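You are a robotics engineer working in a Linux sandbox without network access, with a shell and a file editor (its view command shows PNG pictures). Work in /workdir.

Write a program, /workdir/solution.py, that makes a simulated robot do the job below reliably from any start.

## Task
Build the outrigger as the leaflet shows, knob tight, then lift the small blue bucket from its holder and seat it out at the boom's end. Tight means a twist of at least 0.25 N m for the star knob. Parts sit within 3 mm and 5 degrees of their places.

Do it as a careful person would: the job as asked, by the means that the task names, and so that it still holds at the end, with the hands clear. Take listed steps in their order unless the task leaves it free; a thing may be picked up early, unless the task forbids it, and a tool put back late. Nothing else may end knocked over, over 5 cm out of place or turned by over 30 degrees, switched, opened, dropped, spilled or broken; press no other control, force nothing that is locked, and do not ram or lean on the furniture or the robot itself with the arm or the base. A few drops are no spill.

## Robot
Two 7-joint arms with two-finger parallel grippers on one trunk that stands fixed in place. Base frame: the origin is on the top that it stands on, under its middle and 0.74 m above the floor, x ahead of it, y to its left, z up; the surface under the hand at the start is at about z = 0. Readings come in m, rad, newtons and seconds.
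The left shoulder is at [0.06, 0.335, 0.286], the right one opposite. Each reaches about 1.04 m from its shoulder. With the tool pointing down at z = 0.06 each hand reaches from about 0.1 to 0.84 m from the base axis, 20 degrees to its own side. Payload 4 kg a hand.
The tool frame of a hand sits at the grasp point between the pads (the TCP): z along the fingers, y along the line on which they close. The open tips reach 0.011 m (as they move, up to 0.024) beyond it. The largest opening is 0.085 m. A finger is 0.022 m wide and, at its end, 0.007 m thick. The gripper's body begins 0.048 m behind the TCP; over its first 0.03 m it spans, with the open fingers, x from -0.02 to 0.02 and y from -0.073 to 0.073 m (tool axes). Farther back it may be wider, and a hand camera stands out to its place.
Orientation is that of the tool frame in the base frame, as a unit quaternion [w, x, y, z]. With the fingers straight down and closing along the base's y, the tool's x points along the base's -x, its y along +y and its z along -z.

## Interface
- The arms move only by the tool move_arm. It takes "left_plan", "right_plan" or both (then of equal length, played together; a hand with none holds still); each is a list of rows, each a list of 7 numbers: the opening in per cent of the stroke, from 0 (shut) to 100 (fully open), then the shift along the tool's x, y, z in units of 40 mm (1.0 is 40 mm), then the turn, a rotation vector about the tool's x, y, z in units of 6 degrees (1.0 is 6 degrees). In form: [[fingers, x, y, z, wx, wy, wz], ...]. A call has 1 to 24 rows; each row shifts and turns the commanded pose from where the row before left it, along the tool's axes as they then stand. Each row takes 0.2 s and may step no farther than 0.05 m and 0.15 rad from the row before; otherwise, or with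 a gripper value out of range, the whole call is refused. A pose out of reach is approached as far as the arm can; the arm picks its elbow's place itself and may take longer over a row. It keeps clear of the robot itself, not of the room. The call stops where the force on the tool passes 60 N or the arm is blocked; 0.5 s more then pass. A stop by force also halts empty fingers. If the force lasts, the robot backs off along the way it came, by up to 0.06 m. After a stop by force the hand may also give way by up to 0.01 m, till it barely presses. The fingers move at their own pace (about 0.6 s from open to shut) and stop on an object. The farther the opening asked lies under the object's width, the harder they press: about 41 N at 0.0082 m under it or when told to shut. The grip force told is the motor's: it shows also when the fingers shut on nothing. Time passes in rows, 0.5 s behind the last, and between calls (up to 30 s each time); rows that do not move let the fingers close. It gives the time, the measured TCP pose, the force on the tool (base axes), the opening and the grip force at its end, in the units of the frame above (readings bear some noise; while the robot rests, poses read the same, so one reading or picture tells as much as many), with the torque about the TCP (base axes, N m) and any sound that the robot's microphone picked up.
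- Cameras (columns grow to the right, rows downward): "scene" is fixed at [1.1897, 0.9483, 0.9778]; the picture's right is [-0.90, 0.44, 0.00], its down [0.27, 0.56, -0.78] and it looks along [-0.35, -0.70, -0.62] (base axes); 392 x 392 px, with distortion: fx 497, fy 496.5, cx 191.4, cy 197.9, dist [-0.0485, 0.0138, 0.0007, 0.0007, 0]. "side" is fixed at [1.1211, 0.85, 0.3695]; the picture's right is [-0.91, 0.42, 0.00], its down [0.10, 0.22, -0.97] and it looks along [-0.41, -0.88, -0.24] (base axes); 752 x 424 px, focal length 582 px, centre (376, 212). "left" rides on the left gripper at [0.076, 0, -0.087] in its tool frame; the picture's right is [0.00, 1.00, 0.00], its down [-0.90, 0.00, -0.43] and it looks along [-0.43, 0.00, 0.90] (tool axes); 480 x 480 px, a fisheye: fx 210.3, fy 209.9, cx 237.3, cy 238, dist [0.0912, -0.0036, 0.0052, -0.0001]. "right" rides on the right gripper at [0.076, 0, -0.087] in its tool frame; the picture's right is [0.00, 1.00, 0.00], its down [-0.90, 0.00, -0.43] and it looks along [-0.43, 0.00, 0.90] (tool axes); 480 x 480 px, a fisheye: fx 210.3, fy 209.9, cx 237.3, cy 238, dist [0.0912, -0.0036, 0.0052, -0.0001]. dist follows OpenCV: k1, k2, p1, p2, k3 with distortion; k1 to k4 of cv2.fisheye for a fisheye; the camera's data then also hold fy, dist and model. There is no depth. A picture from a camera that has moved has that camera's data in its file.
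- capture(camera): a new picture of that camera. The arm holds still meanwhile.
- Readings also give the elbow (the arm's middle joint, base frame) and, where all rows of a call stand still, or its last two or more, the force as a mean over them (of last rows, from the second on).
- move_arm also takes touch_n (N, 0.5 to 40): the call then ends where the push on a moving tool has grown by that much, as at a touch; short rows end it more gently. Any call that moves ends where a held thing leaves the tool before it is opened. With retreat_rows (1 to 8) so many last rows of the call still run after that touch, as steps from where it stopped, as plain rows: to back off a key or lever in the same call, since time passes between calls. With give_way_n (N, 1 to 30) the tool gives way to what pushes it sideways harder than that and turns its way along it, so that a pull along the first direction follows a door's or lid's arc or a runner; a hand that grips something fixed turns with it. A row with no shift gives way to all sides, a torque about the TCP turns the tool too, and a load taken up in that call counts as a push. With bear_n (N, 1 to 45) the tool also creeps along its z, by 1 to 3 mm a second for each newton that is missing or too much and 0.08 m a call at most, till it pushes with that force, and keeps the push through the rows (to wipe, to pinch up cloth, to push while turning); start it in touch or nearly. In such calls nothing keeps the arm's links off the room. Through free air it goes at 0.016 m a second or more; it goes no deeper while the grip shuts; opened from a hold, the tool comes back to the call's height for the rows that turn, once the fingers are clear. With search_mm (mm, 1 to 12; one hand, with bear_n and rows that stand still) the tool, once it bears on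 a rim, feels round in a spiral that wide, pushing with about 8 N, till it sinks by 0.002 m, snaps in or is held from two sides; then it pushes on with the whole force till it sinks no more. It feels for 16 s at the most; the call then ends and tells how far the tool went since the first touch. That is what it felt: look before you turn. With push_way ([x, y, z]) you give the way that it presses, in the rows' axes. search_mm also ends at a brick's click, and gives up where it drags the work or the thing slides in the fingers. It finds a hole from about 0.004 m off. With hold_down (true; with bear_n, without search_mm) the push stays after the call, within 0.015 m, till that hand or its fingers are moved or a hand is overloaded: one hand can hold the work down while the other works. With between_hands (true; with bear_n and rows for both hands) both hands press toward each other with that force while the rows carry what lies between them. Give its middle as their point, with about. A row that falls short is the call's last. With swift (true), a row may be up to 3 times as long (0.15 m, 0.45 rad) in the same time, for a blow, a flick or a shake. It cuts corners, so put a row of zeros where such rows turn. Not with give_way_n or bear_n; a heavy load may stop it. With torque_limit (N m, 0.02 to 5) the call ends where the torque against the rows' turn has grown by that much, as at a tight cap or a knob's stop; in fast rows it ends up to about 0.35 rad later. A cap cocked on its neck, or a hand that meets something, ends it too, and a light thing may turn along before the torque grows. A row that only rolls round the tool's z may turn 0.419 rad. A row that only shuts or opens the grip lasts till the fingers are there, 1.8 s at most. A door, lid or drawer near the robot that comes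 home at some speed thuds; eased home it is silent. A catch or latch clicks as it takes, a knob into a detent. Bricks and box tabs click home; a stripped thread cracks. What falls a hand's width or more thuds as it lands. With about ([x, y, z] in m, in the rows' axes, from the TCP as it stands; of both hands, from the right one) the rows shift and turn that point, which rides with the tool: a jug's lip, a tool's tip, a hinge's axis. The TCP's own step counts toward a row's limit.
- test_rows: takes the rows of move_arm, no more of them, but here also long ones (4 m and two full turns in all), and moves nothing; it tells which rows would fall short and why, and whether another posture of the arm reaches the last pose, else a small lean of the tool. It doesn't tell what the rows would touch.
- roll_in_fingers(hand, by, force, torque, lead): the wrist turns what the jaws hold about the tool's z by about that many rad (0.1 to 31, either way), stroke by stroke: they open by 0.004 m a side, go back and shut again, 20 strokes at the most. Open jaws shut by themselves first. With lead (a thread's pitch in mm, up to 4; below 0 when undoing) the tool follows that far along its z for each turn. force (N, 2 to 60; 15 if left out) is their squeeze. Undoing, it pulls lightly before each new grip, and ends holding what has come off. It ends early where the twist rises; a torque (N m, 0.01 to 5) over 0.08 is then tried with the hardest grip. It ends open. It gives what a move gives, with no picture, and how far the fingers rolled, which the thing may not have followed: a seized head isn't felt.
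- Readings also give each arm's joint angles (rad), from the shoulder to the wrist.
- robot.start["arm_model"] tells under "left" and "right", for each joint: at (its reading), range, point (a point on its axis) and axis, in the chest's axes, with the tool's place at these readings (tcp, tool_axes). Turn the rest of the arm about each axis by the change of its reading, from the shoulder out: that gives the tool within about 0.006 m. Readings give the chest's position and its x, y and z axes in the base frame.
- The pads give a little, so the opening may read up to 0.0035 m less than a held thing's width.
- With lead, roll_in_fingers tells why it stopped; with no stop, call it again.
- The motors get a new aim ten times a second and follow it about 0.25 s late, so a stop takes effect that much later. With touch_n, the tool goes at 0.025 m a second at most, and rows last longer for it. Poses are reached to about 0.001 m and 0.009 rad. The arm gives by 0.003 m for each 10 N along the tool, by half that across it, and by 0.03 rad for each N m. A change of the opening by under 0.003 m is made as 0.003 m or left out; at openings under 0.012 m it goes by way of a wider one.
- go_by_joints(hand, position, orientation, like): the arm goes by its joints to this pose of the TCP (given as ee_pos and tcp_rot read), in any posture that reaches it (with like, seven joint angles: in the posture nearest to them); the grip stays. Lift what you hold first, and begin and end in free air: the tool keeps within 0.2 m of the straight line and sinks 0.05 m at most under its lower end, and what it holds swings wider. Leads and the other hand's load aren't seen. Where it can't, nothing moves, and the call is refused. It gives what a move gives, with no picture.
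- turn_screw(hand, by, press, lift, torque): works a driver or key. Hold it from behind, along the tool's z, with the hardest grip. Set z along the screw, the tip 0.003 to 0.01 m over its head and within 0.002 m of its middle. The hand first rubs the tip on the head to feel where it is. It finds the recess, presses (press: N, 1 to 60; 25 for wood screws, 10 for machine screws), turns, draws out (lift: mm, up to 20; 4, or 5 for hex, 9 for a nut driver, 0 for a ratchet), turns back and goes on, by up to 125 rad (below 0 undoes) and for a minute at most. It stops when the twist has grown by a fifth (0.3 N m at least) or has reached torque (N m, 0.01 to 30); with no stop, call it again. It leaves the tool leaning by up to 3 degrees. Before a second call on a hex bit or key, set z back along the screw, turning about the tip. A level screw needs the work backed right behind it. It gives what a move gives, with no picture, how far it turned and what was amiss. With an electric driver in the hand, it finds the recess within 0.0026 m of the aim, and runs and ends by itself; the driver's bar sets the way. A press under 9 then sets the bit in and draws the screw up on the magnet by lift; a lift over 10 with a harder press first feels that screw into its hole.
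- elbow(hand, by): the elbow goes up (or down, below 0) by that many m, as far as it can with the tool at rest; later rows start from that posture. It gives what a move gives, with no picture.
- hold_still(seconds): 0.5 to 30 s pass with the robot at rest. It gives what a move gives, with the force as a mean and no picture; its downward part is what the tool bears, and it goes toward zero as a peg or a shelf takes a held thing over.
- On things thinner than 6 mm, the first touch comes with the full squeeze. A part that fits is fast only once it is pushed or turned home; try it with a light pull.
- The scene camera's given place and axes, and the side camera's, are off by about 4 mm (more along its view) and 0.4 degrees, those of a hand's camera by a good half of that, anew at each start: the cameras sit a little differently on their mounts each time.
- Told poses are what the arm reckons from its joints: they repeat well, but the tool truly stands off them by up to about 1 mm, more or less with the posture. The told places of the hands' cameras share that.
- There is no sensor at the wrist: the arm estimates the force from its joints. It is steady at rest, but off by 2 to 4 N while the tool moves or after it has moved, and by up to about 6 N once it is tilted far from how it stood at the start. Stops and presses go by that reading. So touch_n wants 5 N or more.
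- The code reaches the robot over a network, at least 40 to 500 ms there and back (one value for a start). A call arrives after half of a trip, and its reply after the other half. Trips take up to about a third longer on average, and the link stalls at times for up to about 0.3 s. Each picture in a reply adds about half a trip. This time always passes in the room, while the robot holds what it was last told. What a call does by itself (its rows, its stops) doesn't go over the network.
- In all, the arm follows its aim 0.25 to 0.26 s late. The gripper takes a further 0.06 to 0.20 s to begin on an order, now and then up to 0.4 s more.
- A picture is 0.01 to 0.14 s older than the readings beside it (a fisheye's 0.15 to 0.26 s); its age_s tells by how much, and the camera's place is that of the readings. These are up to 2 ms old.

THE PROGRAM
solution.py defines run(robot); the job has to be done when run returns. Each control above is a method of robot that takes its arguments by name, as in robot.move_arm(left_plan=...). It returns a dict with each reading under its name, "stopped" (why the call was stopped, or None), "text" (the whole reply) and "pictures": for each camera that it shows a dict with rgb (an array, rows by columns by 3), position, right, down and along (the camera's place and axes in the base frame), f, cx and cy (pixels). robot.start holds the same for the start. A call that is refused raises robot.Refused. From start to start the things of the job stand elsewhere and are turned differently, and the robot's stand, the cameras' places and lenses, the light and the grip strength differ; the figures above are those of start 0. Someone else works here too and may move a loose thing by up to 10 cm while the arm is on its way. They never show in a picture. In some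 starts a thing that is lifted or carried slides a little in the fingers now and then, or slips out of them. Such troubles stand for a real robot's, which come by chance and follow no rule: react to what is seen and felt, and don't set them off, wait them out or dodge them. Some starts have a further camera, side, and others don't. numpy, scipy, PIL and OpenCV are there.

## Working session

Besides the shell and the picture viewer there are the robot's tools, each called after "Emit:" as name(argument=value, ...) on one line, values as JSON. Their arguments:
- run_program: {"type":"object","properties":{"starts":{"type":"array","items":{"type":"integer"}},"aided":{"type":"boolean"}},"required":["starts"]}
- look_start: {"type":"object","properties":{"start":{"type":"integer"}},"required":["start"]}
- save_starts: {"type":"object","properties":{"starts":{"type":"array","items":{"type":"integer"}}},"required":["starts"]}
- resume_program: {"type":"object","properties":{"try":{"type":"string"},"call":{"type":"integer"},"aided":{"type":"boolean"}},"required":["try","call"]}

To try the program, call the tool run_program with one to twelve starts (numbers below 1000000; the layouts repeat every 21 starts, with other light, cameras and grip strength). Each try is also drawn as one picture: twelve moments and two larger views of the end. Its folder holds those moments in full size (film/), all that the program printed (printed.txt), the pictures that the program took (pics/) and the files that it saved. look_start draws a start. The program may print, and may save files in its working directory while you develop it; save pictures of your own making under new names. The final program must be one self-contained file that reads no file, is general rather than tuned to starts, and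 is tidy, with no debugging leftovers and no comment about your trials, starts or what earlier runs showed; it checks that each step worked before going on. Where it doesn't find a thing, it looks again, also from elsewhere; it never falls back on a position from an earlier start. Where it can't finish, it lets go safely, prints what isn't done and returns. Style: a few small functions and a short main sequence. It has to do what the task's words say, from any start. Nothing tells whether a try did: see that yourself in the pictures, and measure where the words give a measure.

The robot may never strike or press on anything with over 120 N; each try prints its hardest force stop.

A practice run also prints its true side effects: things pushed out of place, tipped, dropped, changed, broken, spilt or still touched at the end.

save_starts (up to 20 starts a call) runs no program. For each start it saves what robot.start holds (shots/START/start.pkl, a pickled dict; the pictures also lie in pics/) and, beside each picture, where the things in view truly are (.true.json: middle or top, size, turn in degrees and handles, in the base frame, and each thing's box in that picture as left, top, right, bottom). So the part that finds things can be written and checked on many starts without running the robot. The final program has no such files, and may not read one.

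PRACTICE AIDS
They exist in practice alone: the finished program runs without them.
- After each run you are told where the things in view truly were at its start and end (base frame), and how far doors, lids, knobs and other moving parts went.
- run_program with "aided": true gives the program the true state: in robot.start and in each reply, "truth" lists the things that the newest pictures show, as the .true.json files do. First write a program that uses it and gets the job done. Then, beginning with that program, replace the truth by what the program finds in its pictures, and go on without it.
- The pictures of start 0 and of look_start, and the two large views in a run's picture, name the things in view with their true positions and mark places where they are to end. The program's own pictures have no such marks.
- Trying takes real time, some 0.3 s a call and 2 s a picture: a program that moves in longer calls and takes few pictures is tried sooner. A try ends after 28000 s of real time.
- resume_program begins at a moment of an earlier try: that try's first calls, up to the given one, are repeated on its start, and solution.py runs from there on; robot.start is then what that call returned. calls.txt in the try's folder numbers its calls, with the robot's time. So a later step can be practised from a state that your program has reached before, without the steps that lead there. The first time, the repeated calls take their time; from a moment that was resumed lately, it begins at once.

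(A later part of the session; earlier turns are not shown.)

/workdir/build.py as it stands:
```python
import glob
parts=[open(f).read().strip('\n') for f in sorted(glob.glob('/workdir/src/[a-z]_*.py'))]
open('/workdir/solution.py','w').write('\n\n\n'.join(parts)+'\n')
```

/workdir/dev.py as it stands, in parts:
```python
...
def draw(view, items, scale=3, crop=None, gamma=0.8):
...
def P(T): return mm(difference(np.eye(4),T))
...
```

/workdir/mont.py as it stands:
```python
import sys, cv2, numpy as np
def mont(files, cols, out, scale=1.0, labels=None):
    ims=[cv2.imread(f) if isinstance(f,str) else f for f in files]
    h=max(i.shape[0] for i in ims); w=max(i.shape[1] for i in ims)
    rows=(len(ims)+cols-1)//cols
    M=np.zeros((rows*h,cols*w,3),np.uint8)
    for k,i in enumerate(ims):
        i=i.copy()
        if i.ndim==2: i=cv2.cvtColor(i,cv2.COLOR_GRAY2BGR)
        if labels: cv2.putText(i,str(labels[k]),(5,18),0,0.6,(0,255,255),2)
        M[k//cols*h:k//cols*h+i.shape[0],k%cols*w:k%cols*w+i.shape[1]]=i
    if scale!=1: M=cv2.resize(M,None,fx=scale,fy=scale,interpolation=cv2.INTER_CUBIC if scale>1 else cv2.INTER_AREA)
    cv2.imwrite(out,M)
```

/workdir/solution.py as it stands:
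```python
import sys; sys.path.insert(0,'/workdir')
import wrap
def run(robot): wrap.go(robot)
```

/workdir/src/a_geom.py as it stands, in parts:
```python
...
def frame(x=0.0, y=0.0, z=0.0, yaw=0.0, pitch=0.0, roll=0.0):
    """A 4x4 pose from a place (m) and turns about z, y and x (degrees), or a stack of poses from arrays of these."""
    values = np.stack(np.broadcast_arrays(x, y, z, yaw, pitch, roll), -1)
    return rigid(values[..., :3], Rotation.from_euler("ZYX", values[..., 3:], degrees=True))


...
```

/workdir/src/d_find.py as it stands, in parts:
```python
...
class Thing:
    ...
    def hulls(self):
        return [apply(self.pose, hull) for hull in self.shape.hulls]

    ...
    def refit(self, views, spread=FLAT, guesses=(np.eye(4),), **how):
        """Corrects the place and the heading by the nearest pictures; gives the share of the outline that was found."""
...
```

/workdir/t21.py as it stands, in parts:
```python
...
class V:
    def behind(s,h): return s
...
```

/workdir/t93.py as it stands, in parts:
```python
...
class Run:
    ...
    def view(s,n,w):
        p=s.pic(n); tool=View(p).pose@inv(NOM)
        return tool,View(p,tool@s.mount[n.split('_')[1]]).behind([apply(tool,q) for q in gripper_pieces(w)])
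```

Emit:
run_program(starts=[4049,3014,4050,4051], aided=true)

```text
start 4049: the program ran to its end; ended at 1081 s after 367 calls; force stops 0; side effects: none; picture: runs/047_start4049/film.png
truly, at the start (base frame, m): riser block middle [0.698, -0.269, 0.016], turned 80.0 degrees; boom middle [0.802, -0.221, 0.013], turned 86.0 degrees; carrier cross middle [0.649, 0.032, 0.024], turned -88.0 degrees; small bucket middle [0.592, -0.493, 0.082], turned 103.0 degrees; guide sleeve middle [0.725, -0.099, 0.029], turned 35.0 degrees; guide sleeve middle [0.809, -0.016, 0.029], turned 27.0 degrees; guide sleeve middle [0.571, 0.185, 0.029], turned 102.0 degrees; guide sleeve middle [0.649, 0.246, 0.029], turned 10.0 degrees; star knob middle [0.758, -0.489, 0.009], turned 5.0 degrees; outrigger leaflet middle [0.319, -0.247, 0.133], turned 103.0 degrees; small bucket handle middle [0.645, -0.481, 0.109], turned to -25.0 degrees (shut -25.0, open 205.0); small bucket holder middle [0.592, -0.493, 0.03], turned 103.0 degrees; mug middle [0.31, -0.66, 0.048], turned -70.0 degrees
truly, at the end (base frame, m): riser block middle [0.605, -0.221, 0.028], turned 91.0 degrees; boom middle [0.605, -0.149, 0.056], turned 90.0 degrees; carrier cross middle [0.605, -0.014, 0.08], turned -91.0 degrees; small bucket middle [0.605, -0.014, 0.138], turned 90.0 degrees; guide sleeve middle [0.531, -0.013, 0.099], turned 42.0 degrees; guide sleeve middle [0.604, -0.088, 0.099], turned -11.0 degrees; guide sleeve middle [0.606, 0.06, 0.099], turned 90.0 degrees; guide sleeve middle [0.679, -0.015, 0.099], turned -11.0 degrees; star knob middle [0.605, -0.265, 0.065], turned -2.0 degrees; small bucket handle middle [0.66, -0.014, 0.165], turned to -25.0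 degrees (shut -25.0, open 205.0); outrigger leaflet middle [0.319, -0.247, 0.133], turned 103.0 degrees; calculator middle [0.31, 0.35, 0.01], turned 104.0 degrees; peg strip middle [0.78, 0.16, 0.013], turned 90.0 degrees
truly, parts that move: small bucket handle turns from -25 (shut) to 205 (open) degrees: -25 at the start, -25 to -25 on the way, -25 at the end; light switch rocker turns from -7 (shut) to 7 (open) degrees: 7 at the start, 7 to 7 on the way, 7 at the end
Looking again: the held thing left the tool.
Looking again: the boom is not on its seat.
The outrigger is built, the knob is tight and the bucket is seated.

start 3014: the program ran to its end; ended at 694 s after 203 calls; force stops 0; side effects: none; picture: runs/047_start3014/film.png
truly, at the start (base frame, m): riser block middle [0.597, -0.015, 0.016], turned 142.0 degrees; boom middle [0.65, 0.03, 0.013], turned 133.0 degrees; carrier cross middle [0.153, 0.177, 0.024], turned -72.0 degrees; small bucket middle [0.694, -0.273, 0.082], turned 153.0 degrees; guide sleeve middle [0.372, 0.047, 0.029], turned -164.0 degrees; guide sleeve middle [0.256, 0.345, 0.029], turned -46.0 degrees; guide sleeve middle [0.48, 0.078, 0.029], turned 2.0 degrees; guide sleeve middle [0.49, 0.155, 0.029], turned 102.0 degrees; star knob middle [0.808, -0.141, 0.009], turned -111.0 degrees; outrigger leaflet middle [0.315, -0.277, 0.133], turned 140.0 degrees; small bucket handle middle [0.719, -0.224, 0.109], turned to -25.0 degrees (shut -25.0, open 205.0); peg strip middle [0.368, 0.311, 0.013], turned 135.0 degrees; small bucket holder middle [0.694, -0.273, 0.03], turned 153.0 degrees
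truly, at the end (base frame, m): riser block middle [0.512, -0.081, 0.028], turned 135.0 degrees; boom middle [0.463, -0.032, 0.056], turned 135.0 degrees; carrier cross middle [0.367, 0.063, 0.08], turned -136.0 degrees; small bucket middle [0.366, 0.064, 0.138], turned 135.0 degrees; guide sleeve middle [0.315, 0.117, 0.099], turned -160.0 degrees; guide sleeve middle [0.314, 0.012, 0.099], turned -102.0 degrees; guide sleeve middle [0.421, 0.115, 0.099], turned -4.0 degrees; guide sleeve middle [0.418, 0.01, 0.099], turned 94.0 degrees; star knob middle [0.544, -0.113, 0.065], turned -150.0 degrees; small bucket handle middle [0.405, 0.102, 0.165], turned to -25.0 degrees (shut -25.0, open 205.0); outrigger leaflet middle [0.315, -0.277, 0.133], turned 140.0 degrees; peg strip middle [0.368, 0.311, 0.013], turned 135.0 degrees
truly, parts that move: small bucket handle turns from -25 (shut) to 205 (open) degrees: -25 at the start, -25 to -25 on the way, -25 at the end; light switch rocker turns from -7 (shut) to 7 (open) degrees: 7 at the start, 7 to 7 on the way, 7 at the end
The outrigger is built, the knob is tight and the bucket is seated.

start 4050: the program ran to its end; ended at 662 s after 225 calls; force stops 0; side effects: none; picture: runs/047_start4050/film.png
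truly, at the start (base frame, m): riser block middle [0.707, -0.232, 0.016], turned 94.0 degrees; boom middle [0.82, -0.14, 0.013], turned 91.0 degrees; carrier cross middle [0.62, 0.27, 0.024], turned -131.0 degrees; small bucket middle [0.557, -0.485, 0.082], turned 103.0 degrees; guide sleeve middle [0.597, -0.207, 0.041], turned -93.0 degrees; guide sleeve middle [0.792, 0.324, 0.029], turned 103.0 degrees; guide sleeve middle [0.629, -0.003, 0.029], turned 154.0 degrees; guide sleeve middle [0.757, -0.025, 0.029], turned 5.0 degrees; star knob middle [0.764, -0.444, 0.009], turned -125.0 degrees; outrigger leaflet middle [0.428, -0.144, 0.133], turned 82.0 degrees; small bucket handle middle [0.61, -0.473, 0.109], turned to -25.0 degrees (shut -25.0, open 205.0); calculator middle [0.31, 0.35, 0.01], turned 104.0 degrees
truly, at the end (base frame, m): riser block middle [0.605, -0.22, 0.028], turned 90.0 degrees; boom middle [0.605, -0.15, 0.056], turned 90.0 degrees; carrier cross middle [0.605, -0.015, 0.08], turned -89.0 degrees; small bucket middle [0.606, -0.015, 0.138], turned 90.0 degrees; guide sleeve middle [0.531, -0.016, 0.099], turned -146.0 degrees; guide sleeve middle [0.607, -0.089, 0.099], turned 67.0 degrees; guide sleeve middle [0.604, 0.059, 0.099], turned 152.0 degrees; guide sleeve middle [0.68, -0.013, 0.099], turned 6.0 degrees; star knob middle [0.605, -0.265, 0.065], turned -144.0 degrees; small bucket handle middle [0.661, -0.015, 0.165], turned to -25.0 degrees (shut -25.0, open 205.0); outrigger leaflet middle [0.428, -0.144, 0.133], turned 82.0 degrees; peg strip middle [0.78, 0.16, 0.013], turned 90.0 degrees
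truly, parts that move: small bucket handle turns from -25 (shut) to 205 (open) degrees: -25 at the start, -25 to -25 on the way, -25 at the end; light switch rocker turns from -7 (shut) to 7 (open) degrees: 7 at the start, 7 to 7 on the way, 7 at the end
The outrigger is built, the knob is tight and the bucket is seated.

start 4051: the program ran to its end; ended at 680 s after 189 calls; force stops 0; side effects: none; picture: runs/047_start4051/film.png
truly, at the start (base frame, m): riser block middle [0.574, -0.051, 0.016], turned 133.0 degrees; boom middle [0.518, 0.106, 0.013], turned 136.0 degrees; carrier cross middle [0.222, 0.166, 0.024], turned -112.0 degrees; small bucket middle [0.576, -0.348, 0.082], turned 115.0 degrees; guide sleeve middle [0.367, 0.061, 0.029], turned -124.0 degrees; guide sleeve middle [0.325, 0.373, 0.029], turned 145.0 degrees; guide sleeve middle [0.362, 0.318, 0.029], turned 171.0 degrees; guide sleeve middle [0.098, 0.235, 0.029], turned 136.0 degrees; star knob middle [0.72, -0.065, 0.009], turned 164.0 degrees; outrigger leaflet middle [0.221, -0.192, 0.133], turned 142.0 degrees; peg strip middle [0.297, 0.311, 0.013], turned 135.0 degrees; small bucket handle middle [0.626, -0.325, 0.109], turned to -25.0 degrees (shut -25.0, open 205.0)
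truly, at the end (base frame, m): riser block middle [0.442, -0.081, 0.028], turned 135.0 degrees; boom middle [0.392, -0.032, 0.057], turned 135.0 degrees; carrier cross middle [0.297, 0.063, 0.08], turned -135.0 degrees; small bucket middle [0.297, 0.063, 0.138], turned 135.0 degrees; guide sleeve middle [0.244, 0.01, 0.099], turned -111.0 degrees; guide sleeve middle [0.244, 0.115, 0.099], turned 91.0 degrees; guide sleeve middle [0.349, 0.115, 0.099], turned 158.0 degrees; guide sleeve middle [0.349, 0.01, 0.099], turned -40.0 degrees; star knob middle [0.474, -0.113, 0.065], turned 151.0 degrees; small bucket handle middle [0.336, 0.102, 0.165], turned to -25.0 degrees (shut -25.0, open 205.0); outrigger leaflet middle [0.221, -0.192, 0.133], turned 142.0 degrees; peg strip middle [0.297, 0.311, 0.013], turned 135.0 degrees
truly, parts that move: small bucket handle turns from -25 (shut) to 205 (open) degrees: -25 at the start, -25 to -25 on the way, -25 at the end; light switch rocker turns from -7 (shut) to 7 (open) degrees: 7 at the start, 7 to 7 on the way, 7 at the end
The outrigger is built, the knob is tight and the bucket is seated.
```

```bash
cd /workdir; python3 build.py; cp solution.py old/solution_048.py; wc -l solution.py; awk 'length>140' solution.py | wc -l; python3 -c "import solution"; head -30 solution.py
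```

```text
1574 solution.py
0
import collections
import contextlib
import copy
import functools
import itertools

import cv2
import numpy as np
from scipy.spatial.transform import Rotation

UP = np.array([0.0, 0.0, 1.0])
RANDOM = np.random.default_rng(0)
inv = np.linalg.inv


class Trouble(Exception):
    """A step did not go as it should."""


# ---------------------------------------------------------------- poses

def rigid(place, turn):
    pose = np.zeros((*place.shape[:-1], 4, 4))
    pose[..., :3, :3], pose[..., :3, 3], pose[..., 3, 3] = turn.as_matrix(), place, 1
    return pose


def frame(x=0.0, y=0.0, z=0.0, yaw=0.0, pitch=0.0, roll=0.0):
    """A 4x4 pose from a place (m) and turns about z, y and x (degrees), or a stack of poses from arrays of these."""
    values = np.stack(np.broadcast_arrays(x, y, z, yaw, pitch, roll), -1)
```

Emit:
run_program(starts=[3036,3037,3038,3039,3040,3041,3042,3043,3044,3045,3046,3047])

```text
start 3036: the program ran to its end; ended at 718 s after 209 calls; force stops 0; side effects: none; picture: runs/048_start3036/film.png
truly, at the start (base frame, m): riser block middle [0.443, -0.152, 0.016], turned -56.0 degrees; boom middle [0.606, 0.012, 0.013], turned -50.0 degrees; carrier cross middle [0.298, 0.124, 0.024], turned -42.0 degrees; small bucket middle [0.682, -0.31, 0.082], turned 129.0 degrees; guide sleeve middle [0.279, 0.439, 0.029], turned -73.0 degrees; guide sleeve middle [0.321, 0.263, 0.029], turned 152.0 degrees; guide sleeve middle [0.447, 0.198, 0.029], turned -178.0 degrees; guide sleeve middle [0.149, 0.091, 0.029], turned -140.0 degrees; star knob middle [0.748, -0.141, 0.009], turned 99.0 degrees; peg strip middle [0.368, 0.311, 0.013], turned 135.0 degrees; outrigger leaflet middle [0.257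, -0.208, 0.133], turned 137.0 degrees
truly, at the end (base frame, m): riser block middle [0.513, -0.082, 0.028], turned -45.0 degrees; boom middle [0.463, -0.032, 0.056], turned 135.0 degrees; carrier cross middle [0.368, 0.064, 0.08], turned -45.0 degrees; small bucket middle [0.367, 0.064, 0.138], turned 134.0 degrees; guide sleeve middle [0.42, 0.011, 0.099], turned -118.0 degrees; guide sleeve middle [0.315, 0.116, 0.099], turned 146.0 degrees; guide sleeve middle [0.315, 0.011, 0.099], turned 165.0 degrees; guide sleeve middle [0.42, 0.116, 0.099], turned -165.0 degrees; star knob middle [0.544, -0.113, 0.065], turned 82.0 degrees; small bucket handle middle [0.406, 0.103, 0.165], turned to -25.0 degrees (shut -25.0, open 205.0); outrigger leaflet middle [0.257, -0.208, 0.133], turned 137.0 degrees; peg strip middle [0.368, 0.311, 0.013], turned 135.0 degrees
truly, parts that move: small bucket handle turns from -25 (shut) to 205 (open) degrees: -25 at the start, -25 to -25 on the way, -25 at the end
The outrigger is built, the knob is tight and the bucket is seated.

start 3037: the program ran to its end; ended at 878 s after 275 calls; force stops 0; side effects: none; picture: runs/048_start3037/film.png
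truly, at the start (base frame, m): riser block middle [0.634, -0.075, 0.016], turned -40.0 degrees; boom middle [0.826, -0.167, 0.013], turned 86.0 degrees; carrier cross middle [0.613, 0.303, 0.024], turned -107.0 degrees; small bucket middle [0.717, -0.488, 0.082], turned 54.0 degrees; guide sleeve middle [0.744, -0.149, 0.029], turned 148.0 degrees; guide sleeve middle [0.743, -0.034, 0.029], turned -169.0 degrees; guide sleeve middle [0.51, 0.126, 0.029], turned 110.0 degrees; guide sleeve middle [0.611, 0.048, 0.029], turned 154.0 degrees; star knob middle [0.734, -0.285, 0.009], turned -52.0 degrees; outrigger leaflet middle [0.385, -0.213, 0.133], turned 103.0 degrees; calculator middle [0.31, 0.35, 0.01], turned 104.0 degrees; peg strip middle [0.78, 0.16, 0.013], turned 90.0 degrees
truly, at the end (base frame, m): riser block middle [0.605, -0.22, 0.028], turned -90.0 degrees; boom middle [0.605, -0.151, 0.056], turned 90.0 degrees; carrier cross middle [0.606, -0.015, 0.08], turned -90.0 degrees; small bucket middle [0.604, -0.015, 0.138], turned 90.0 degrees; guide sleeve middle [0.606, -0.089, 0.099], turned 158.0 degrees; guide sleeve middle [0.68, -0.015, 0.099], turned -160.0 degrees; guide sleeve middle [0.532, -0.015, 0.099], turned 90.0 degrees; guide sleeve middle [0.606, 0.059, 0.099], turned -145.0 degrees; star knob middle [0.605, -0.265, 0.065], turned -78.0 degrees; small bucket handle middle [0.659, -0.014, 0.165], turned to -25.0 degrees (shut -25.0, open 205.0); outrigger leaflet middle [0.385, -0.213, 0.133], turned 103.0 degrees; calculator middle [0.31, 0.35, 0.01], turned 104.0 degrees; peg strip middle [0.78, 0.16, 0.013], turned 90.0 degrees
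truly, parts that move: small bucket handle turns from -25 (shut) to 205 (open) degrees: -25 at the start, -25 to -25 on the way, -25 at the end; light switch rocker turns from -7 (shut) to 7 (open) degrees: 7 at the start, 7 to 7 on the way, 7 at the end
Looking again: the boom is not where it was.
Looking again: the boom is not in the fingers.
The outrigger is built, the knob is tight and the bucket is seated.

start 3038: the program ran to its end; ended at 884 s after 276 calls; force stops 0; side effects: none; picture: runs/048_start3038/film.png
truly, at the start (base frame, m): riser block middle [0.609, -0.023, 0.016], turned -53.0 degrees; boom middle [0.615, 0.084, 0.013], turned 136.0 degrees; carrier cross middle [0.175, 0.097, 0.024], turned -43.0 degrees; small bucket middle [0.692, -0.26, 0.082], turned 137.0 degrees; guide sleeve middle [0.652, 0.111, 0.029], turned -97.0 degrees; guide sleeve middle [0.463, 0.203, 0.029], turned -108.0 degrees; guide sleeve middle [0.261, 0.336, 0.029], turned 93.0 degrees; guide sleeve middle [0.378, -0.012, 0.029], turned -75.0 degrees; star knob middle [0.796, -0.104, 0.009], turned 179.0 degrees; peg strip middle [0.368, 0.311, 0.013], turned 135.0 degrees; outrigger leaflet middle [0.345, -0.263, 0.133], turned 123.0 degrees
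truly, at the end (base frame, m): riser block middle [0.513, -0.081, 0.028], turned -45.0 degrees; boom middle [0.464, -0.032, 0.056], turned 135.0 degrees; carrier cross middle [0.368, 0.063, 0.08], turned 134.0 degrees; small bucket middle [0.367, 0.062, 0.138], turned 134.0 degrees; guide sleeve middle [0.422, 0.114, 0.099], turned -111.0 degrees; guide sleeve middle [0.317, 0.117, 0.099], turned -101.0 degrees; guide sleeve middle [0.419, 0.01, 0.099], turned 36.0 degrees; guide sleeve middle [0.315, 0.012, 0.099], turned -164.0 degrees; star knob middle [0.544, -0.113, 0.065], turned 150.0 degrees; small bucket handle middle [0.406, 0.1, 0.165], turned to -25.0 degrees (shut -25.0, open 205.0); outrigger leaflet middle [0.345, -0.263, 0.133], turned 123.0 degrees; peg strip middle [0.368, 0.311, 0.013], turned 135.0 degrees
truly, parts that move: small bucket handle turns from -25 (shut) to 205 (open) degrees: -25 at the start, -25 to -25 on the way, -25 at the end
Looking again: the fingers missed the boom.
Looking again: the held thing left the tool.
The outrigger is built, the knob is tight and the bucket is seated.

start 3039: the program ran to its end; ended at 713 s after 210 calls; force stops 0; side effects: none; picture: runs/048_start3039/film.png
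truly, at the start (base frame, m): riser block middle [0.544, -0.163, 0.016], turned -92.0 degrees; boom middle [0.396, -0.378, 0.013], turned 1.0 degrees; carrier cross middle [0.837, -0.115, 0.024], turned 97.0 degrees; small bucket middle [0.107, -0.181, 0.082], turned 2.0 degrees; guide sleeve middle [0.679, -0.21, 0.029], turned 170.0 degrees; guide sleeve middle [0.436, -0.259, 0.029], turned -32.0 degrees; guide sleeve middle [0.671, -0.123, 0.029], turned 82.0 degrees; guide sleeve middle [0.721, -0.388, 0.029], turned -156.0 degrees; star knob middle [0.366, -0.234, 0.009], turned 156.0 degrees; outrigger leaflet middle [0.466, 0.098, 0.133], turned 16.0 degrees; small bucket handle middle [0.109, -0.235, 0.109], turned to -25.0 degrees (shut -25.0, open 205.0)
truly, at the end (base frame, m): riser block middle [0.33, -0.156, 0.028], turned 0.0 degrees; boom middle [0.4, -0.155, 0.056], turned 0.0 degrees; carrier cross middle [0.535, -0.155, 0.08], turned -179.0 degrees; small bucket middle [0.535, -0.155, 0.138], turned 2.0 degrees; guide sleeve middle [0.537, -0.228, 0.099], turned 173.0 degrees; guide sleeve middle [0.462, -0.156, 0.099], turned -20.0 degrees; guide sleeve middle [0.534, -0.081, 0.099], turned 94.0 degrees; guide sleeve middle [0.61, -0.154, 0.099], turned -125.0 degrees; star knob middle [0.285, -0.155, 0.065], turned 138.0 degrees; small bucket handle middle [0.537, -0.209, 0.165], turned to -25.0 degrees (shut -25.0, open 205.0); outrigger leaflet middle [0.466, 0.098, 0.133], turned 16.0 degrees; peg strip middle [0.71, -0.33, 0.013], turned 0.0 degrees
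truly, parts that move: small bucket handle turns from -25 (shut) to 205 (open) degrees: -25 at the start, -25 to -25 on the way, -25 at the end
Looking again: the left arm fell short.
The outrigger is built, the knob is tight and the bucket is seated.

start 3040: the program ran to its end; ended at 1042 s after 362 calls; force stops 0; side effects: none; picture: runs/048_start3040/film.png
truly, at the start (base frame, m): riser block middle [0.595, -0.013, 0.016], turned 132.0 degrees; boom middle [0.577, 0.108, 0.013], turned 134.0 degrees; carrier cross middle [0.337, 0.133, 0.024], turned -126.0 degrees; small bucket middle [0.7, -0.266, 0.082], turned 125.0 degrees; guide sleeve middle [0.436, 0.058, 0.029], turned 69.0 degrees; guide sleeve middle [0.551, -0.075, 0.041], turned 133.0 degrees; guide sleeve middle [0.494, 0.058, 0.029], turned 35.0 degrees; guide sleeve middle [0.525, 0.243, 0.029], turned -140.0 degrees; star knob middle [0.754, -0.016, 0.009], turned -17.0 degrees; small bucket handle middle [0.745, -0.235, 0.109], turned to -25.0 degrees (shut -25.0, open 205.0); outrigger leaflet middle [0.255, -0.158, 0.133], turned 132.0 degrees; small bucket holder middle [0.7, -0.266, 0.03], turned 125.0 degrees; peg strip middle [0.368, 0.311, 0.013], turned 135.0 degrees
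truly, at the end (base frame, m): riser block middle [0.513, -0.081, 0.028], turned 135.0 degrees; boom middle [0.463, -0.032, 0.056], turned 135.0 degrees; carrier cross middle [0.368, 0.064, 0.08], turned -136.0 degrees; small bucket middle [0.367, 0.063, 0.138], turned 135.0 degrees; guide sleeve middle [0.42, 0.01, 0.099], turned 52.0 degrees; guide sleeve middle [0.315, 0.012, 0.099], turned 137.0 degrees; guide sleeve middle [0.317, 0.117, 0.099], turned 30.0 degrees; guide sleeve middle [0.422, 0.115, 0.099], turned -166.0 degrees; star knob middle [0.544, -0.113, 0.065], turned -60.0 degrees; small bucket handle middle [0.405, 0.101, 0.165], turned to -25.0 degrees (shut -25.0, open 205.0); outrigger leaflet middle [0.255, -0.158, 0.133], turned 132.0 degrees; peg strip middle [0.368, 0.311, 0.013], turned 135.0 degrees
truly, parts that move: small bucket handle turns from -25 (shut) to 205 (open) degrees: -25 at the start, -25 to -25 on the way, -25 at the end; light switch rocker turns from -7 (shut) to 7 (open) degrees: 7 at the start, 7 to 7 on the way, 7 at the end
Looking again: the held thing left the tool.
Looking again: the boom is not on its seat.
The outrigger is built, the knob is tight and the bucket is seated.

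start 3041: the program ran to its end; ended at 622 s after 205 calls; force stops 0; side effects: none; picture: runs/048_start3041/film.png
truly, at the start (base frame, m): riser block middle [0.698, -0.269, 0.016], turned 80.0 degrees; boom middle [0.802, -0.221, 0.013], turned 86.0 degrees; carrier cross middle [0.649, 0.032, 0.024], turned -88.0 degrees; small bucket middle [0.592, -0.493, 0.082], turned 103.0 degrees; guide sleeve middle [0.725, -0.099, 0.029], turned 35.0 degrees; guide sleeve middle [0.809, -0.016, 0.029], turned 27.0 degrees; guide sleeve middle [0.571, 0.185, 0.029], turned 102.0 degrees; guide sleeve middle [0.649, 0.246, 0.029], turned 10.0 degrees; star knob middle [0.758, -0.489, 0.009], turned 5.0 degrees; outrigger leaflet middle [0.319, -0.247, 0.133], turned 103.0 degrees; small bucket handle middle [0.645, -0.481, 0.109], turned to -25.0 degrees (shut -25.0, open 205.0); small bucket holder middle [0.592, -0.493, 0.03], turned 103.0 degrees; calculator middle [0.31, 0.35, 0.01], turned 104.0 degrees
truly, at the end (base frame, m): riser block middle [0.605, -0.22, 0.028], turned 90.0 degrees; boom middle [0.605, -0.15, 0.056], turned 90.0 degrees; carrier cross middle [0.605, -0.016, 0.08], turned -89.0 degrees; small bucket middle [0.606, -0.016, 0.138], turned 90.0 degrees; guide sleeve middle [0.532, -0.016, 0.099], turned 44.0 degrees; guide sleeve middle [0.607, -0.09, 0.099], turned -3.0 degrees; guide sleeve middle [0.605, 0.058, 0.099], turned 92.0 degrees; guide sleeve middle [0.68, -0.014, 0.099], turned -10.0 degrees; star knob middle [0.605, -0.265, 0.065], turned -16.0 degrees; small bucket handle middle [0.661, -0.017, 0.165], turned to -25.0 degrees (shut -25.0, open 205.0); outrigger leaflet middle [0.319, -0.247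, 0.133], turned 103.0 degrees; calculator middle [0.31, 0.35, 0.01], turned 104.0 degrees; peg strip middle [0.78, 0.16, 0.013], turned 90.0 degrees
truly, parts that move: small bucket handle turns from -25 (shut) to 205 (open) degrees: -25 at the start, -25 to -25 on the way, -25 at the end; light switch rocker turns from -7 (shut) to 7 (open) degrees: 7 at the start, 7 to 7 on the way, 7 at the end
The outrigger is built, the knob is tight and the bucket is seated.

start 3042: the program ran to its end; ended at 986 s after 361 calls; force stops 0; side effects: none; picture: runs/048_start3042/film.png
truly, at the start (base frame, m): riser block middle [0.707, -0.232, 0.016], turned 94.0 degrees; boom middle [0.82, -0.14, 0.013], turned 91.0 degrees; carrier cross middle [0.62, 0.27, 0.024], turned -131.0 degrees; small bucket middle [0.557, -0.485, 0.082], turned 103.0 degrees; guide sleeve middle [0.597, -0.207, 0.041], turned -93.0 degrees; guide sleeve middle [0.792, 0.324, 0.029], turned 103.0 degrees; guide sleeve middle [0.629, -0.003, 0.029], turned 154.0 degrees; guide sleeve middle [0.757, -0.025, 0.029], turned 5.0 degrees; star knob middle [0.764, -0.444, 0.009], turned -125.0 degrees; outrigger leaflet middle [0.428, -0.144, 0.133], turned 82.0 degrees; small bucket handle middle [0.61, -0.473, 0.109], turned to -25.0 degrees (shut -25.0, open 205.0); peg strip middle [0.78, 0.16, 0.013], turned 90.0 degrees; small bucket holder middle [0.557, -0.485, 0.03], turned 103.0 degrees
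truly, at the end (base frame, m): riser block middle [0.605, -0.219, 0.028], turned 90.0 degrees; boom middle [0.605, -0.15, 0.056], turned 90.0 degrees; carrier cross middle [0.605, -0.015, 0.08], turned -180.0 degrees; small bucket middle [0.605, -0.016, 0.138], turned 90.0 degrees; guide sleeve middle [0.53, -0.015, 0.099], turned -135.0 degrees; guide sleeve middle [0.605, -0.089, 0.099], turned 65.0 degrees; guide sleeve middle [0.605, 0.058, 0.099], turned 151.0 degrees; guide sleeve middle [0.679, -0.015, 0.099], turned 5.0 degrees; star knob middle [0.605, -0.265, 0.065], turned -134.0 degrees; small bucket handle middle [0.66, -0.016, 0.165], turned to -25.0 degrees (shut -25.0, open 205.0); outrigger leaflet middle [0.428, -0.144, 0.133], turned 82.0 degrees; peg strip middle [0.78, 0.16, 0.013], turned 90.0 degrees; small bucket holder middle [0.557, -0.485, 0.03], turned 103.0 degrees
truly, parts that move: small bucket handle turns from -25 (shut) to 205 (open) degrees: -25 at the start, -25 to -25 on the way, -25 at the end; light switch rocker turns from -7 (shut) to 7 (open) degrees: 7 at the start, 7 to 7 on the way, 7 at the end
Looking again: the held thing left the tool.
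Looking again: the held thing left the tool.
Looking again: the held thing left the tool.
Looking again: the bucket is not on its seat.
The outrigger is built, the knob is tight and the bucket is seated.

start 3043: the program ran to its end; ended at 643 s after 186 calls; force stops 0; side effects: none; picture: runs/048_start3043/film.png
truly, at the start (base frame, m): riser block middle [0.574, -0.051, 0.016], turned 133.0 degrees; boom middle [0.518, 0.106, 0.013], turned 136.0 degrees; carrier cross middle [0.222, 0.166, 0.024], turned -112.0 degrees; small bucket middle [0.576, -0.348, 0.082], turned 115.0 degrees; guide sleeve middle [0.367, 0.061, 0.029], turned -124.0 degrees; guide sleeve middle [0.325, 0.373, 0.029], turned 145.0 degrees; guide sleeve middle [0.362, 0.318, 0.029], turned 171.0 degrees; guide sleeve middle [0.098, 0.235, 0.029], turned 136.0 degrees; star knob middle [0.72, -0.065, 0.009], turned 164.0 degrees; outrigger leaflet middle [0.221, -0.192, 0.133], turned 142.0 degrees; small bucket handle middle [0.626, -0.325, 0.109], turned to -25.0 degrees (shut -25.0, open 205.0); small bucket holder middle [0.576, -0.348, 0.03], turned 115.0 degrees; peg strip middle [0.297, 0.311, 0.013], turned 135.0 degrees
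truly, at the end (base frame, m): riser block middle [0.443, -0.082, 0.028], turned 135.0 degrees; boom middle [0.393, -0.032, 0.056], turned 135.0 degrees; carrier cross middle [0.297, 0.064, 0.08], turned -135.0 degrees; small bucket middle [0.296, 0.064, 0.138], turned 135.0 degrees; guide sleeve middle [0.245, 0.011, 0.099], turned -110.0 degrees; guide sleeve middle [0.244, 0.116, 0.099], turned 89.0 degrees; guide sleeve middle [0.349, 0.116, 0.099], turned 157.0 degrees; guide sleeve middle [0.349, 0.012, 0.099], turned -39.0 degrees; star knob middle [0.474, -0.113, 0.065], turned 140.0 degrees; small bucket handle middle [0.334, 0.103, 0.165], turned to -25.0 degrees (shut -25.0, open 205.0); outrigger leaflet middle [0.221, -0.192, 0.133], turned 142.0 degrees; peg strip middle [0.297, 0.311, 0.013], turned 135.0 degrees
truly, parts that move: small bucket handle turns from -25 (shut) to 205 (open) degrees: -25 at the start, -25 to -25 on the way, -25 at the end; light switch rocker turns from -7 (shut) to 7 (open) degrees: 7 at the start, 7 to 7 on the way, 7 at the end
The outrigger is built, the knob is tight and the bucket is seated.

start 3044: the program ran to its end; ended at 904 s after 312 calls; force stops 0; side effects: none; picture: runs/048_start3044/film.png
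truly, at the start (base frame, m): riser block middle [0.584, -0.025, 0.016], turned 2.0 degrees; boom middle [0.81, -0.165, 0.013], turned 96.0 degrees; carrier cross middle [0.485, 0.165, 0.024], turned -91.0 degrees; small bucket middle [0.613, -0.504, 0.082], turned 115.0 degrees; guide sleeve middle [0.543, -0.076, 0.029], turned 45.0 degrees; guide sleeve middle [0.699, 0.277, 0.029], turned 85.0 degrees; guide sleeve middle [0.612, 0.078, 0.029], turned 139.0 degrees; guide sleeve middle [0.714, 0.108, 0.029], turned 136.0 degrees; star knob middle [0.738, -0.131, 0.009], turned 98.0 degrees; outrigger leaflet middle [0.328, -0.224, 0.133], turned 77.0 degrees; calculator middle [0.31, 0.35, 0.01], turned 104.0 degrees; small bucket handle middle [0.662, -0.48, 0.109], turned to -25.0 degrees (shut -25.0, open 205.0)
truly, at the end (base frame, m): riser block middle [0.606, -0.219, 0.028], turned 90.0 degrees; boom middle [0.606, -0.15, 0.056], turned 90.0 degrees; carrier cross middle [0.606, -0.015, 0.08], turned -90.0 degrees; small bucket middle [0.606, -0.014, 0.138], turned 91.0 degrees; guide sleeve middle [0.68, -0.014, 0.099], turned 55.0 degrees; guide sleeve middle [0.605, 0.06, 0.099], turned 64.0 degrees; guide sleeve middle [0.532, -0.016, 0.099], turned 158.0 degrees; guide sleeve middle [0.606, -0.089, 0.099], turned 117.0 degrees; star knob middle [0.605, -0.265, 0.065], turned 58.0 degrees; small bucket handle middle [0.66, -0.012, 0.165], turned to -25.0 degrees (shut -25.0, open 205.0); outrigger leaflet middle [0.328, -0.224, 0.133], turned 77.0 degrees; peg strip middle [0.78, 0.16, 0.013], turned 90.0 degrees
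truly, parts that move: small bucket handle turns from -25 (shut) to 205 (open) degrees: -25 at the start, -25 to -25 on the way, -25 at the end; light switch rocker turns from -7 (shut) to 7 (open) degrees: 7 at the start, 7 to 7 on the way, 7 at the end
Looking again: the held thing left the tool.
Looking again: the held thing left the tool.
The outrigger is built, the knob is tight and the bucket is seated.

start 3045: the program ran to its end; ended at 534 s after 173 calls; force stops 0; side effects: none; picture: runs/048_start3045/film.png
truly, at the start (base frame, m): riser block middle [0.528, -0.121, 0.016], turned 89.0 degrees; boom middle [0.755, -0.159, 0.013], turned 93.0 degrees; carrier cross middle [0.529, 0.314, 0.024], turned -159.0 degrees; small bucket middle [0.596, -0.473, 0.082], turned 93.0 degrees; guide sleeve middle [0.854, -0.022, 0.029], turned -43.0 degrees; guide sleeve middle [0.843, 0.149, 0.029], turned -10.0 degrees; guide sleeve middle [0.691, 0.119, 0.029], turned -63.0 degrees; guide sleeve middle [0.708, 0.253, 0.029], turned -96.0 degrees; star knob middle [0.773, -0.427, 0.009], turned -78.0 degrees; outrigger leaflet middle [0.356, -0.217, 0.133], turned 99.0 degrees; small bucket handle middle [0.65, -0.47, 0.109], turned to -25.0 degrees (shut -25.0, open 205.0); small bucket holder middle [0.596, -0.473, 0.03], turned 93.0 degrees; calculator middle [0.31, 0.35, 0.01], turned 104.0 degrees
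truly, at the end (base frame, m): riser block middle [0.605, -0.219, 0.028], turned 90.0 degrees; boom middle [0.606, -0.15, 0.056], turned 90.0 degrees; carrier cross middle [0.606, -0.015, 0.08], turned -180.0 degrees; small bucket middle [0.608, -0.015, 0.138], turned 90.0 degrees; guide sleeve middle [0.606, -0.089, 0.099], turned -72.0 degrees; guide sleeve middle [0.531, -0.016, 0.099], turned -39.0 degrees; guide sleeve middle [0.68, -0.015, 0.099], turned -74.0 degrees; guide sleeve middle [0.606, 0.059, 0.099], turned -114.0 degrees; star knob middle [0.605, -0.265, 0.065], turned -97.0 degrees; small bucket handle middle [0.662, -0.015, 0.165], turned to -25.0 degrees (shut -25.0, open 205.0); outrigger leaflet middle [0.356, -0.217, 0.133], turned 99.0 degrees; calculator middle [0.31, 0.35, 0.01], turned 104.0 degrees; peg strip middle [0.78, 0.16, 0.013], turned 90.0 degrees
truly, parts that move: small bucket handle turns from -25 (shut) to 205 (open) degrees: -25 at the start, -25 to -25 on the way, -25 at the end; light switch rocker turns from -7 (shut) to 7 (open) degrees: 7 at the start, 7 to 7 on the way, 7 at the end
The outrigger is built, the knob is tight and the bucket is seated.

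start 3046: the program ran to its end; ended at 786 s after 228 calls; force stops 0; side effects: none; picture: runs/048_start3046/film.png
truly, at the start (base frame, m): riser block middle [0.632, -0.06, 0.016], turned 128.0 degrees; boom middle [0.661, 0.068, 0.013], turned 133.0 degrees; carrier cross middle [0.284, 0.168, 0.024], turned -170.0 degrees; small bucket middle [0.652, -0.339, 0.082], turned 98.0 degrees; guide sleeve middle [0.415, -0.09, 0.029], turned -68.0 degrees; guide sleeve middle [0.49, -0.075, 0.041], turned 132.0 degrees; guide sleeve middle [0.106, 0.236, 0.029], turned -6.0 degrees; guide sleeve middle [0.532, 0.261, 0.029], turned 147.0 degrees; star knob middle [0.821, -0.14, 0.009], turned -116.0 degrees; outrigger leaflet middle [0.295, -0.201, 0.133], turned 136.0 degrees; peg strip middle [0.368, 0.311, 0.013], turned 135.0 degrees; small bucket handle middle [0.705, -0.331, 0.109], turned to -25.0 degrees (shut -25.0, open 205.0); small bucket holder middle [0.652, -0.339, 0.03], turned 98.0 degrees
truly, at the end (base frame, m): riser block middle [0.512, -0.081, 0.028], turned 134.0 degrees; boom middle [0.463, -0.032, 0.056], turned 135.0 degrees; carrier cross middle [0.368, 0.063, 0.08], turned 136.0 degrees; small bucket middle [0.368, 0.062, 0.138], turned 135.0 degrees; guide sleeve middle [0.421, 0.011, 0.099], turned -62.0 degrees; guide sleeve middle [0.42, 0.116, 0.099], turned 59.0 degrees; guide sleeve middle [0.316, 0.01, 0.099], turned -170.0 degrees; guide sleeve middle [0.316, 0.115, 0.099], turned 112.0 degrees; star knob middle [0.544, -0.113, 0.065], turned -147.0 degrees; small bucket handle middle [0.406, 0.101, 0.165], turned to -25.0 degrees (shut -25.0, open 205.0); outrigger leaflet middle [0.295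, -0.201, 0.133], turned 136.0 degrees; peg strip middle [0.368, 0.311, 0.013], turned 135.0 degrees
truly, parts that move: small bucket handle turns from -25 (shut) to 205 (open) degrees: -25 at the start, -25 to -25 on the way, -25 at the end; light switch rocker turns from -7 (shut) to 7 (open) degrees: 7 at the start, 7 to 7 on the way, 7 at the end
Looking again: the right arm fell short.
The outrigger is built, the knob is tight and the bucket is seated.

start 3047: the program ran to its end; ended at 781 s after 269 calls; force stops 0; side effects: none; picture: runs/048_start3047/film.png
truly, at the start (base frame, m): riser block middle [0.527, 0.1, 0.016], turned 137.0 degrees; boom middle [0.632, 0.121, 0.013], turned 134.0 degrees; carrier cross middle [0.173, 0.174, 0.024], turned 124.0 degrees; small bucket middle [0.734, -0.201, 0.082], turned 132.0 degrees; guide sleeve middle [0.307, 0.373, 0.039], turned -77.0 degrees; guide sleeve middle [0.467, 0.251, 0.029], turned -11.0 degrees; guide sleeve middle [0.424, 0.05, 0.029], turned -127.0 degrees; guide sleeve middle [0.27, 0.085, 0.029], turned -41.0 degrees; star knob middle [0.833, -0.105, 0.009], turned -83.0 degrees; peg strip middle [0.344, 0.336, 0.013], turned 125.0 degrees; outrigger leaflet middle [0.331, -0.301, 0.133], turned 120.0 degrees
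truly, at the end (base frame, m): riser block middle [0.512, -0.081, 0.028], turned 135.0 degrees; boom middle [0.463, -0.032, 0.056], turned 135.0 degrees; carrier cross middle [0.368, 0.063, 0.08], turned 45.0 degrees; small bucket middle [0.368, 0.064, 0.138], turned 134.0 degrees; guide sleeve middle [0.315, 0.01, 0.099], turned -70.0 degrees; guide sleeve middle [0.42, 0.116, 0.099], turned -35.0 degrees; guide sleeve middle [0.42, 0.011, 0.099], turned -111.0 degrees; guide sleeve middle [0.315, 0.115, 0.099], turned -37.0 degrees; star knob middle [0.544, -0.113, 0.065], turned 162.0 degrees; small bucket handle middle [0.407, 0.102, 0.165], turned to -25.0 degrees (shut -25.0, open 205.0); outrigger leaflet middle [0.331, -0.301, 0.133], turned 120.0 degrees; peg strip middle [0.344, 0.336, 0.013], turned 125.0 degrees
truly, parts that move: small bucket handle turns from -25 (shut) to 205 (open) degrees: -25 at the start, -25 to -25 on the way, -25 at the end; light switch rocker turns from -7 (shut) to 7 (open) degrees: 7 at the start, 7 to 7 on the way, 7 at the end
Looking again: there is no clear way for the left arm.
The outrigger is built, the knob is tight and the bucket is seated.
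```

```bash
cd /workdir; cat t93.py | head -50; cat tm.py; ls runs/048_start3045/pics | tail -12; ls runs/048_start3045; tail -22 runs/048_start3045/calls.txt
```

```text
from dev import *
import json, types
NOM=frame(0.076,0,-0.087,pitch=-25.48)@frame(yaw=90)
class Run:
    def __init__(s,d): s.d='runs/'+d+'/pics/'; s.mount={k:camera_mount(s.pic('000_'+k)) for k in ('left','right')}
    def pic(s,n):
        p=json.load(open(s.d+n+'.json')); p['rgb']=cv2.imread(s.d+n+'.png')[...,::-1].copy(); return p
    def view(s,n,w):
        p=s.pic(n); tool=View(p).pose@inv(NOM)
        return tool,View(p,tool@s.mount[n.split('_')[1]]).behind([apply(tool,q) for q in gripper_pieces(w)])
# tm.py RUN a b : montage of an unaided run's pictures a..b
import sys,os,cv2
from mont import mont
d='runs/'+sys.argv[1]+'/pics/'; a,b=map(int,sys.argv[2:4]); ims=[]
for n in sorted(f for f in os.listdir(d) if f.endswith('.png') and a<=int(f[:3])<=b and f[4] in 'lr'):
    im=cv2.imread(d+n); cv2.putText(im,n[:5],(10,30),0,1,(0,255,255),2); ims.append(im)
k=4 if len(ims)<=12 else 6
mont(ims,k,'v/m.png',(0.7 if k==4 else 0.45)); print(len(ims))
181_right.json
181_right.png
188_right.json
188_right.png
190_right.json
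190_right.png
195_right.json
195_right.png
199_right.json
199_right.png
205_right.json
205_right.png
calls.txt
film
film.png
pics
printed.txt
solution.py
152 492.2 s move_arm
153 495.0 s move_arm
154 496.6 s move_arm
155 498.6 s move_arm
156 500.7 s move_arm
157 500.8 s capture
158 505.5 s move_arm
159 505.6 s capture
160 507.6 s move_arm
161 509.8 s move_arm
162 511.6 s move_arm
163 514.2 s move_arm
164 514.2 s capture
165 518.3 s move_arm
166 521.7 s move_arm
167 521.8 s capture
168 524.0 s move_arm
169 527.8 s move_arm
170 529.6 s move_arm
171 531.5 s move_arm
172 533.7 s move_arm
173 533.8 s capture
```

```bash
cd /workdir; cat > t108.py <<'E'
from t93 import *
R=Run(sys.argv[1]); true=np.array(eval(sys.argv[2])); yaw=float(sys.argv[3])
names=sorted(f[:-4] for f in os.listdir(R.d) if f.endswith('.png'))[-2:]
tool,v=R.view(names[1],.045)
b=Thing('bucket',frame(*true,.070,yaw)); s=b.refit([v]); print('bucket after',round(s,2),P(b.pose)[:2]-true*1000, 'tool',P(tool))
tool0,v0=R.view(names[0],.008)
cross=Thing('cross',frame(*eval(sys.argv[4]),.056,yaw)); 
held=Thing('bucket',frame(*true,.070+.058+.025,yaw)); s0=held.refit([v0],(0.002,0.002,0.002,0.03,0.04,0.01)); print('held',round(s0,2),P(held.pose))
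s=cross.refit([v0.behind(held.hulls())],(0.001,0.001,*FLAT[2:5],0.005)); print('cross',round(s,2),P(cross.pose))
cv2.imwrite('v/m.png',np.hstack([draw(v0,[(held.shape,held.pose),(cross.shape,cross.pose)],2),draw(v,[(b.shape,b.pose)],2)]))
E
python3 t108.py 048_start3045 "(0.608,-0.015)" 90 "(0.606,-0.015)"
```

```text
bucket after 0.92 [0.25 0.59] tool [ 537.66  -40.48  253.28 -140.36   98.58   -8.95]
held 0.86 [606.54 -14.38 154.17   0.46   1.49  90.01]
cross 0.59 [606.84 -14.91  56.     0.    -0.    90.12]
```

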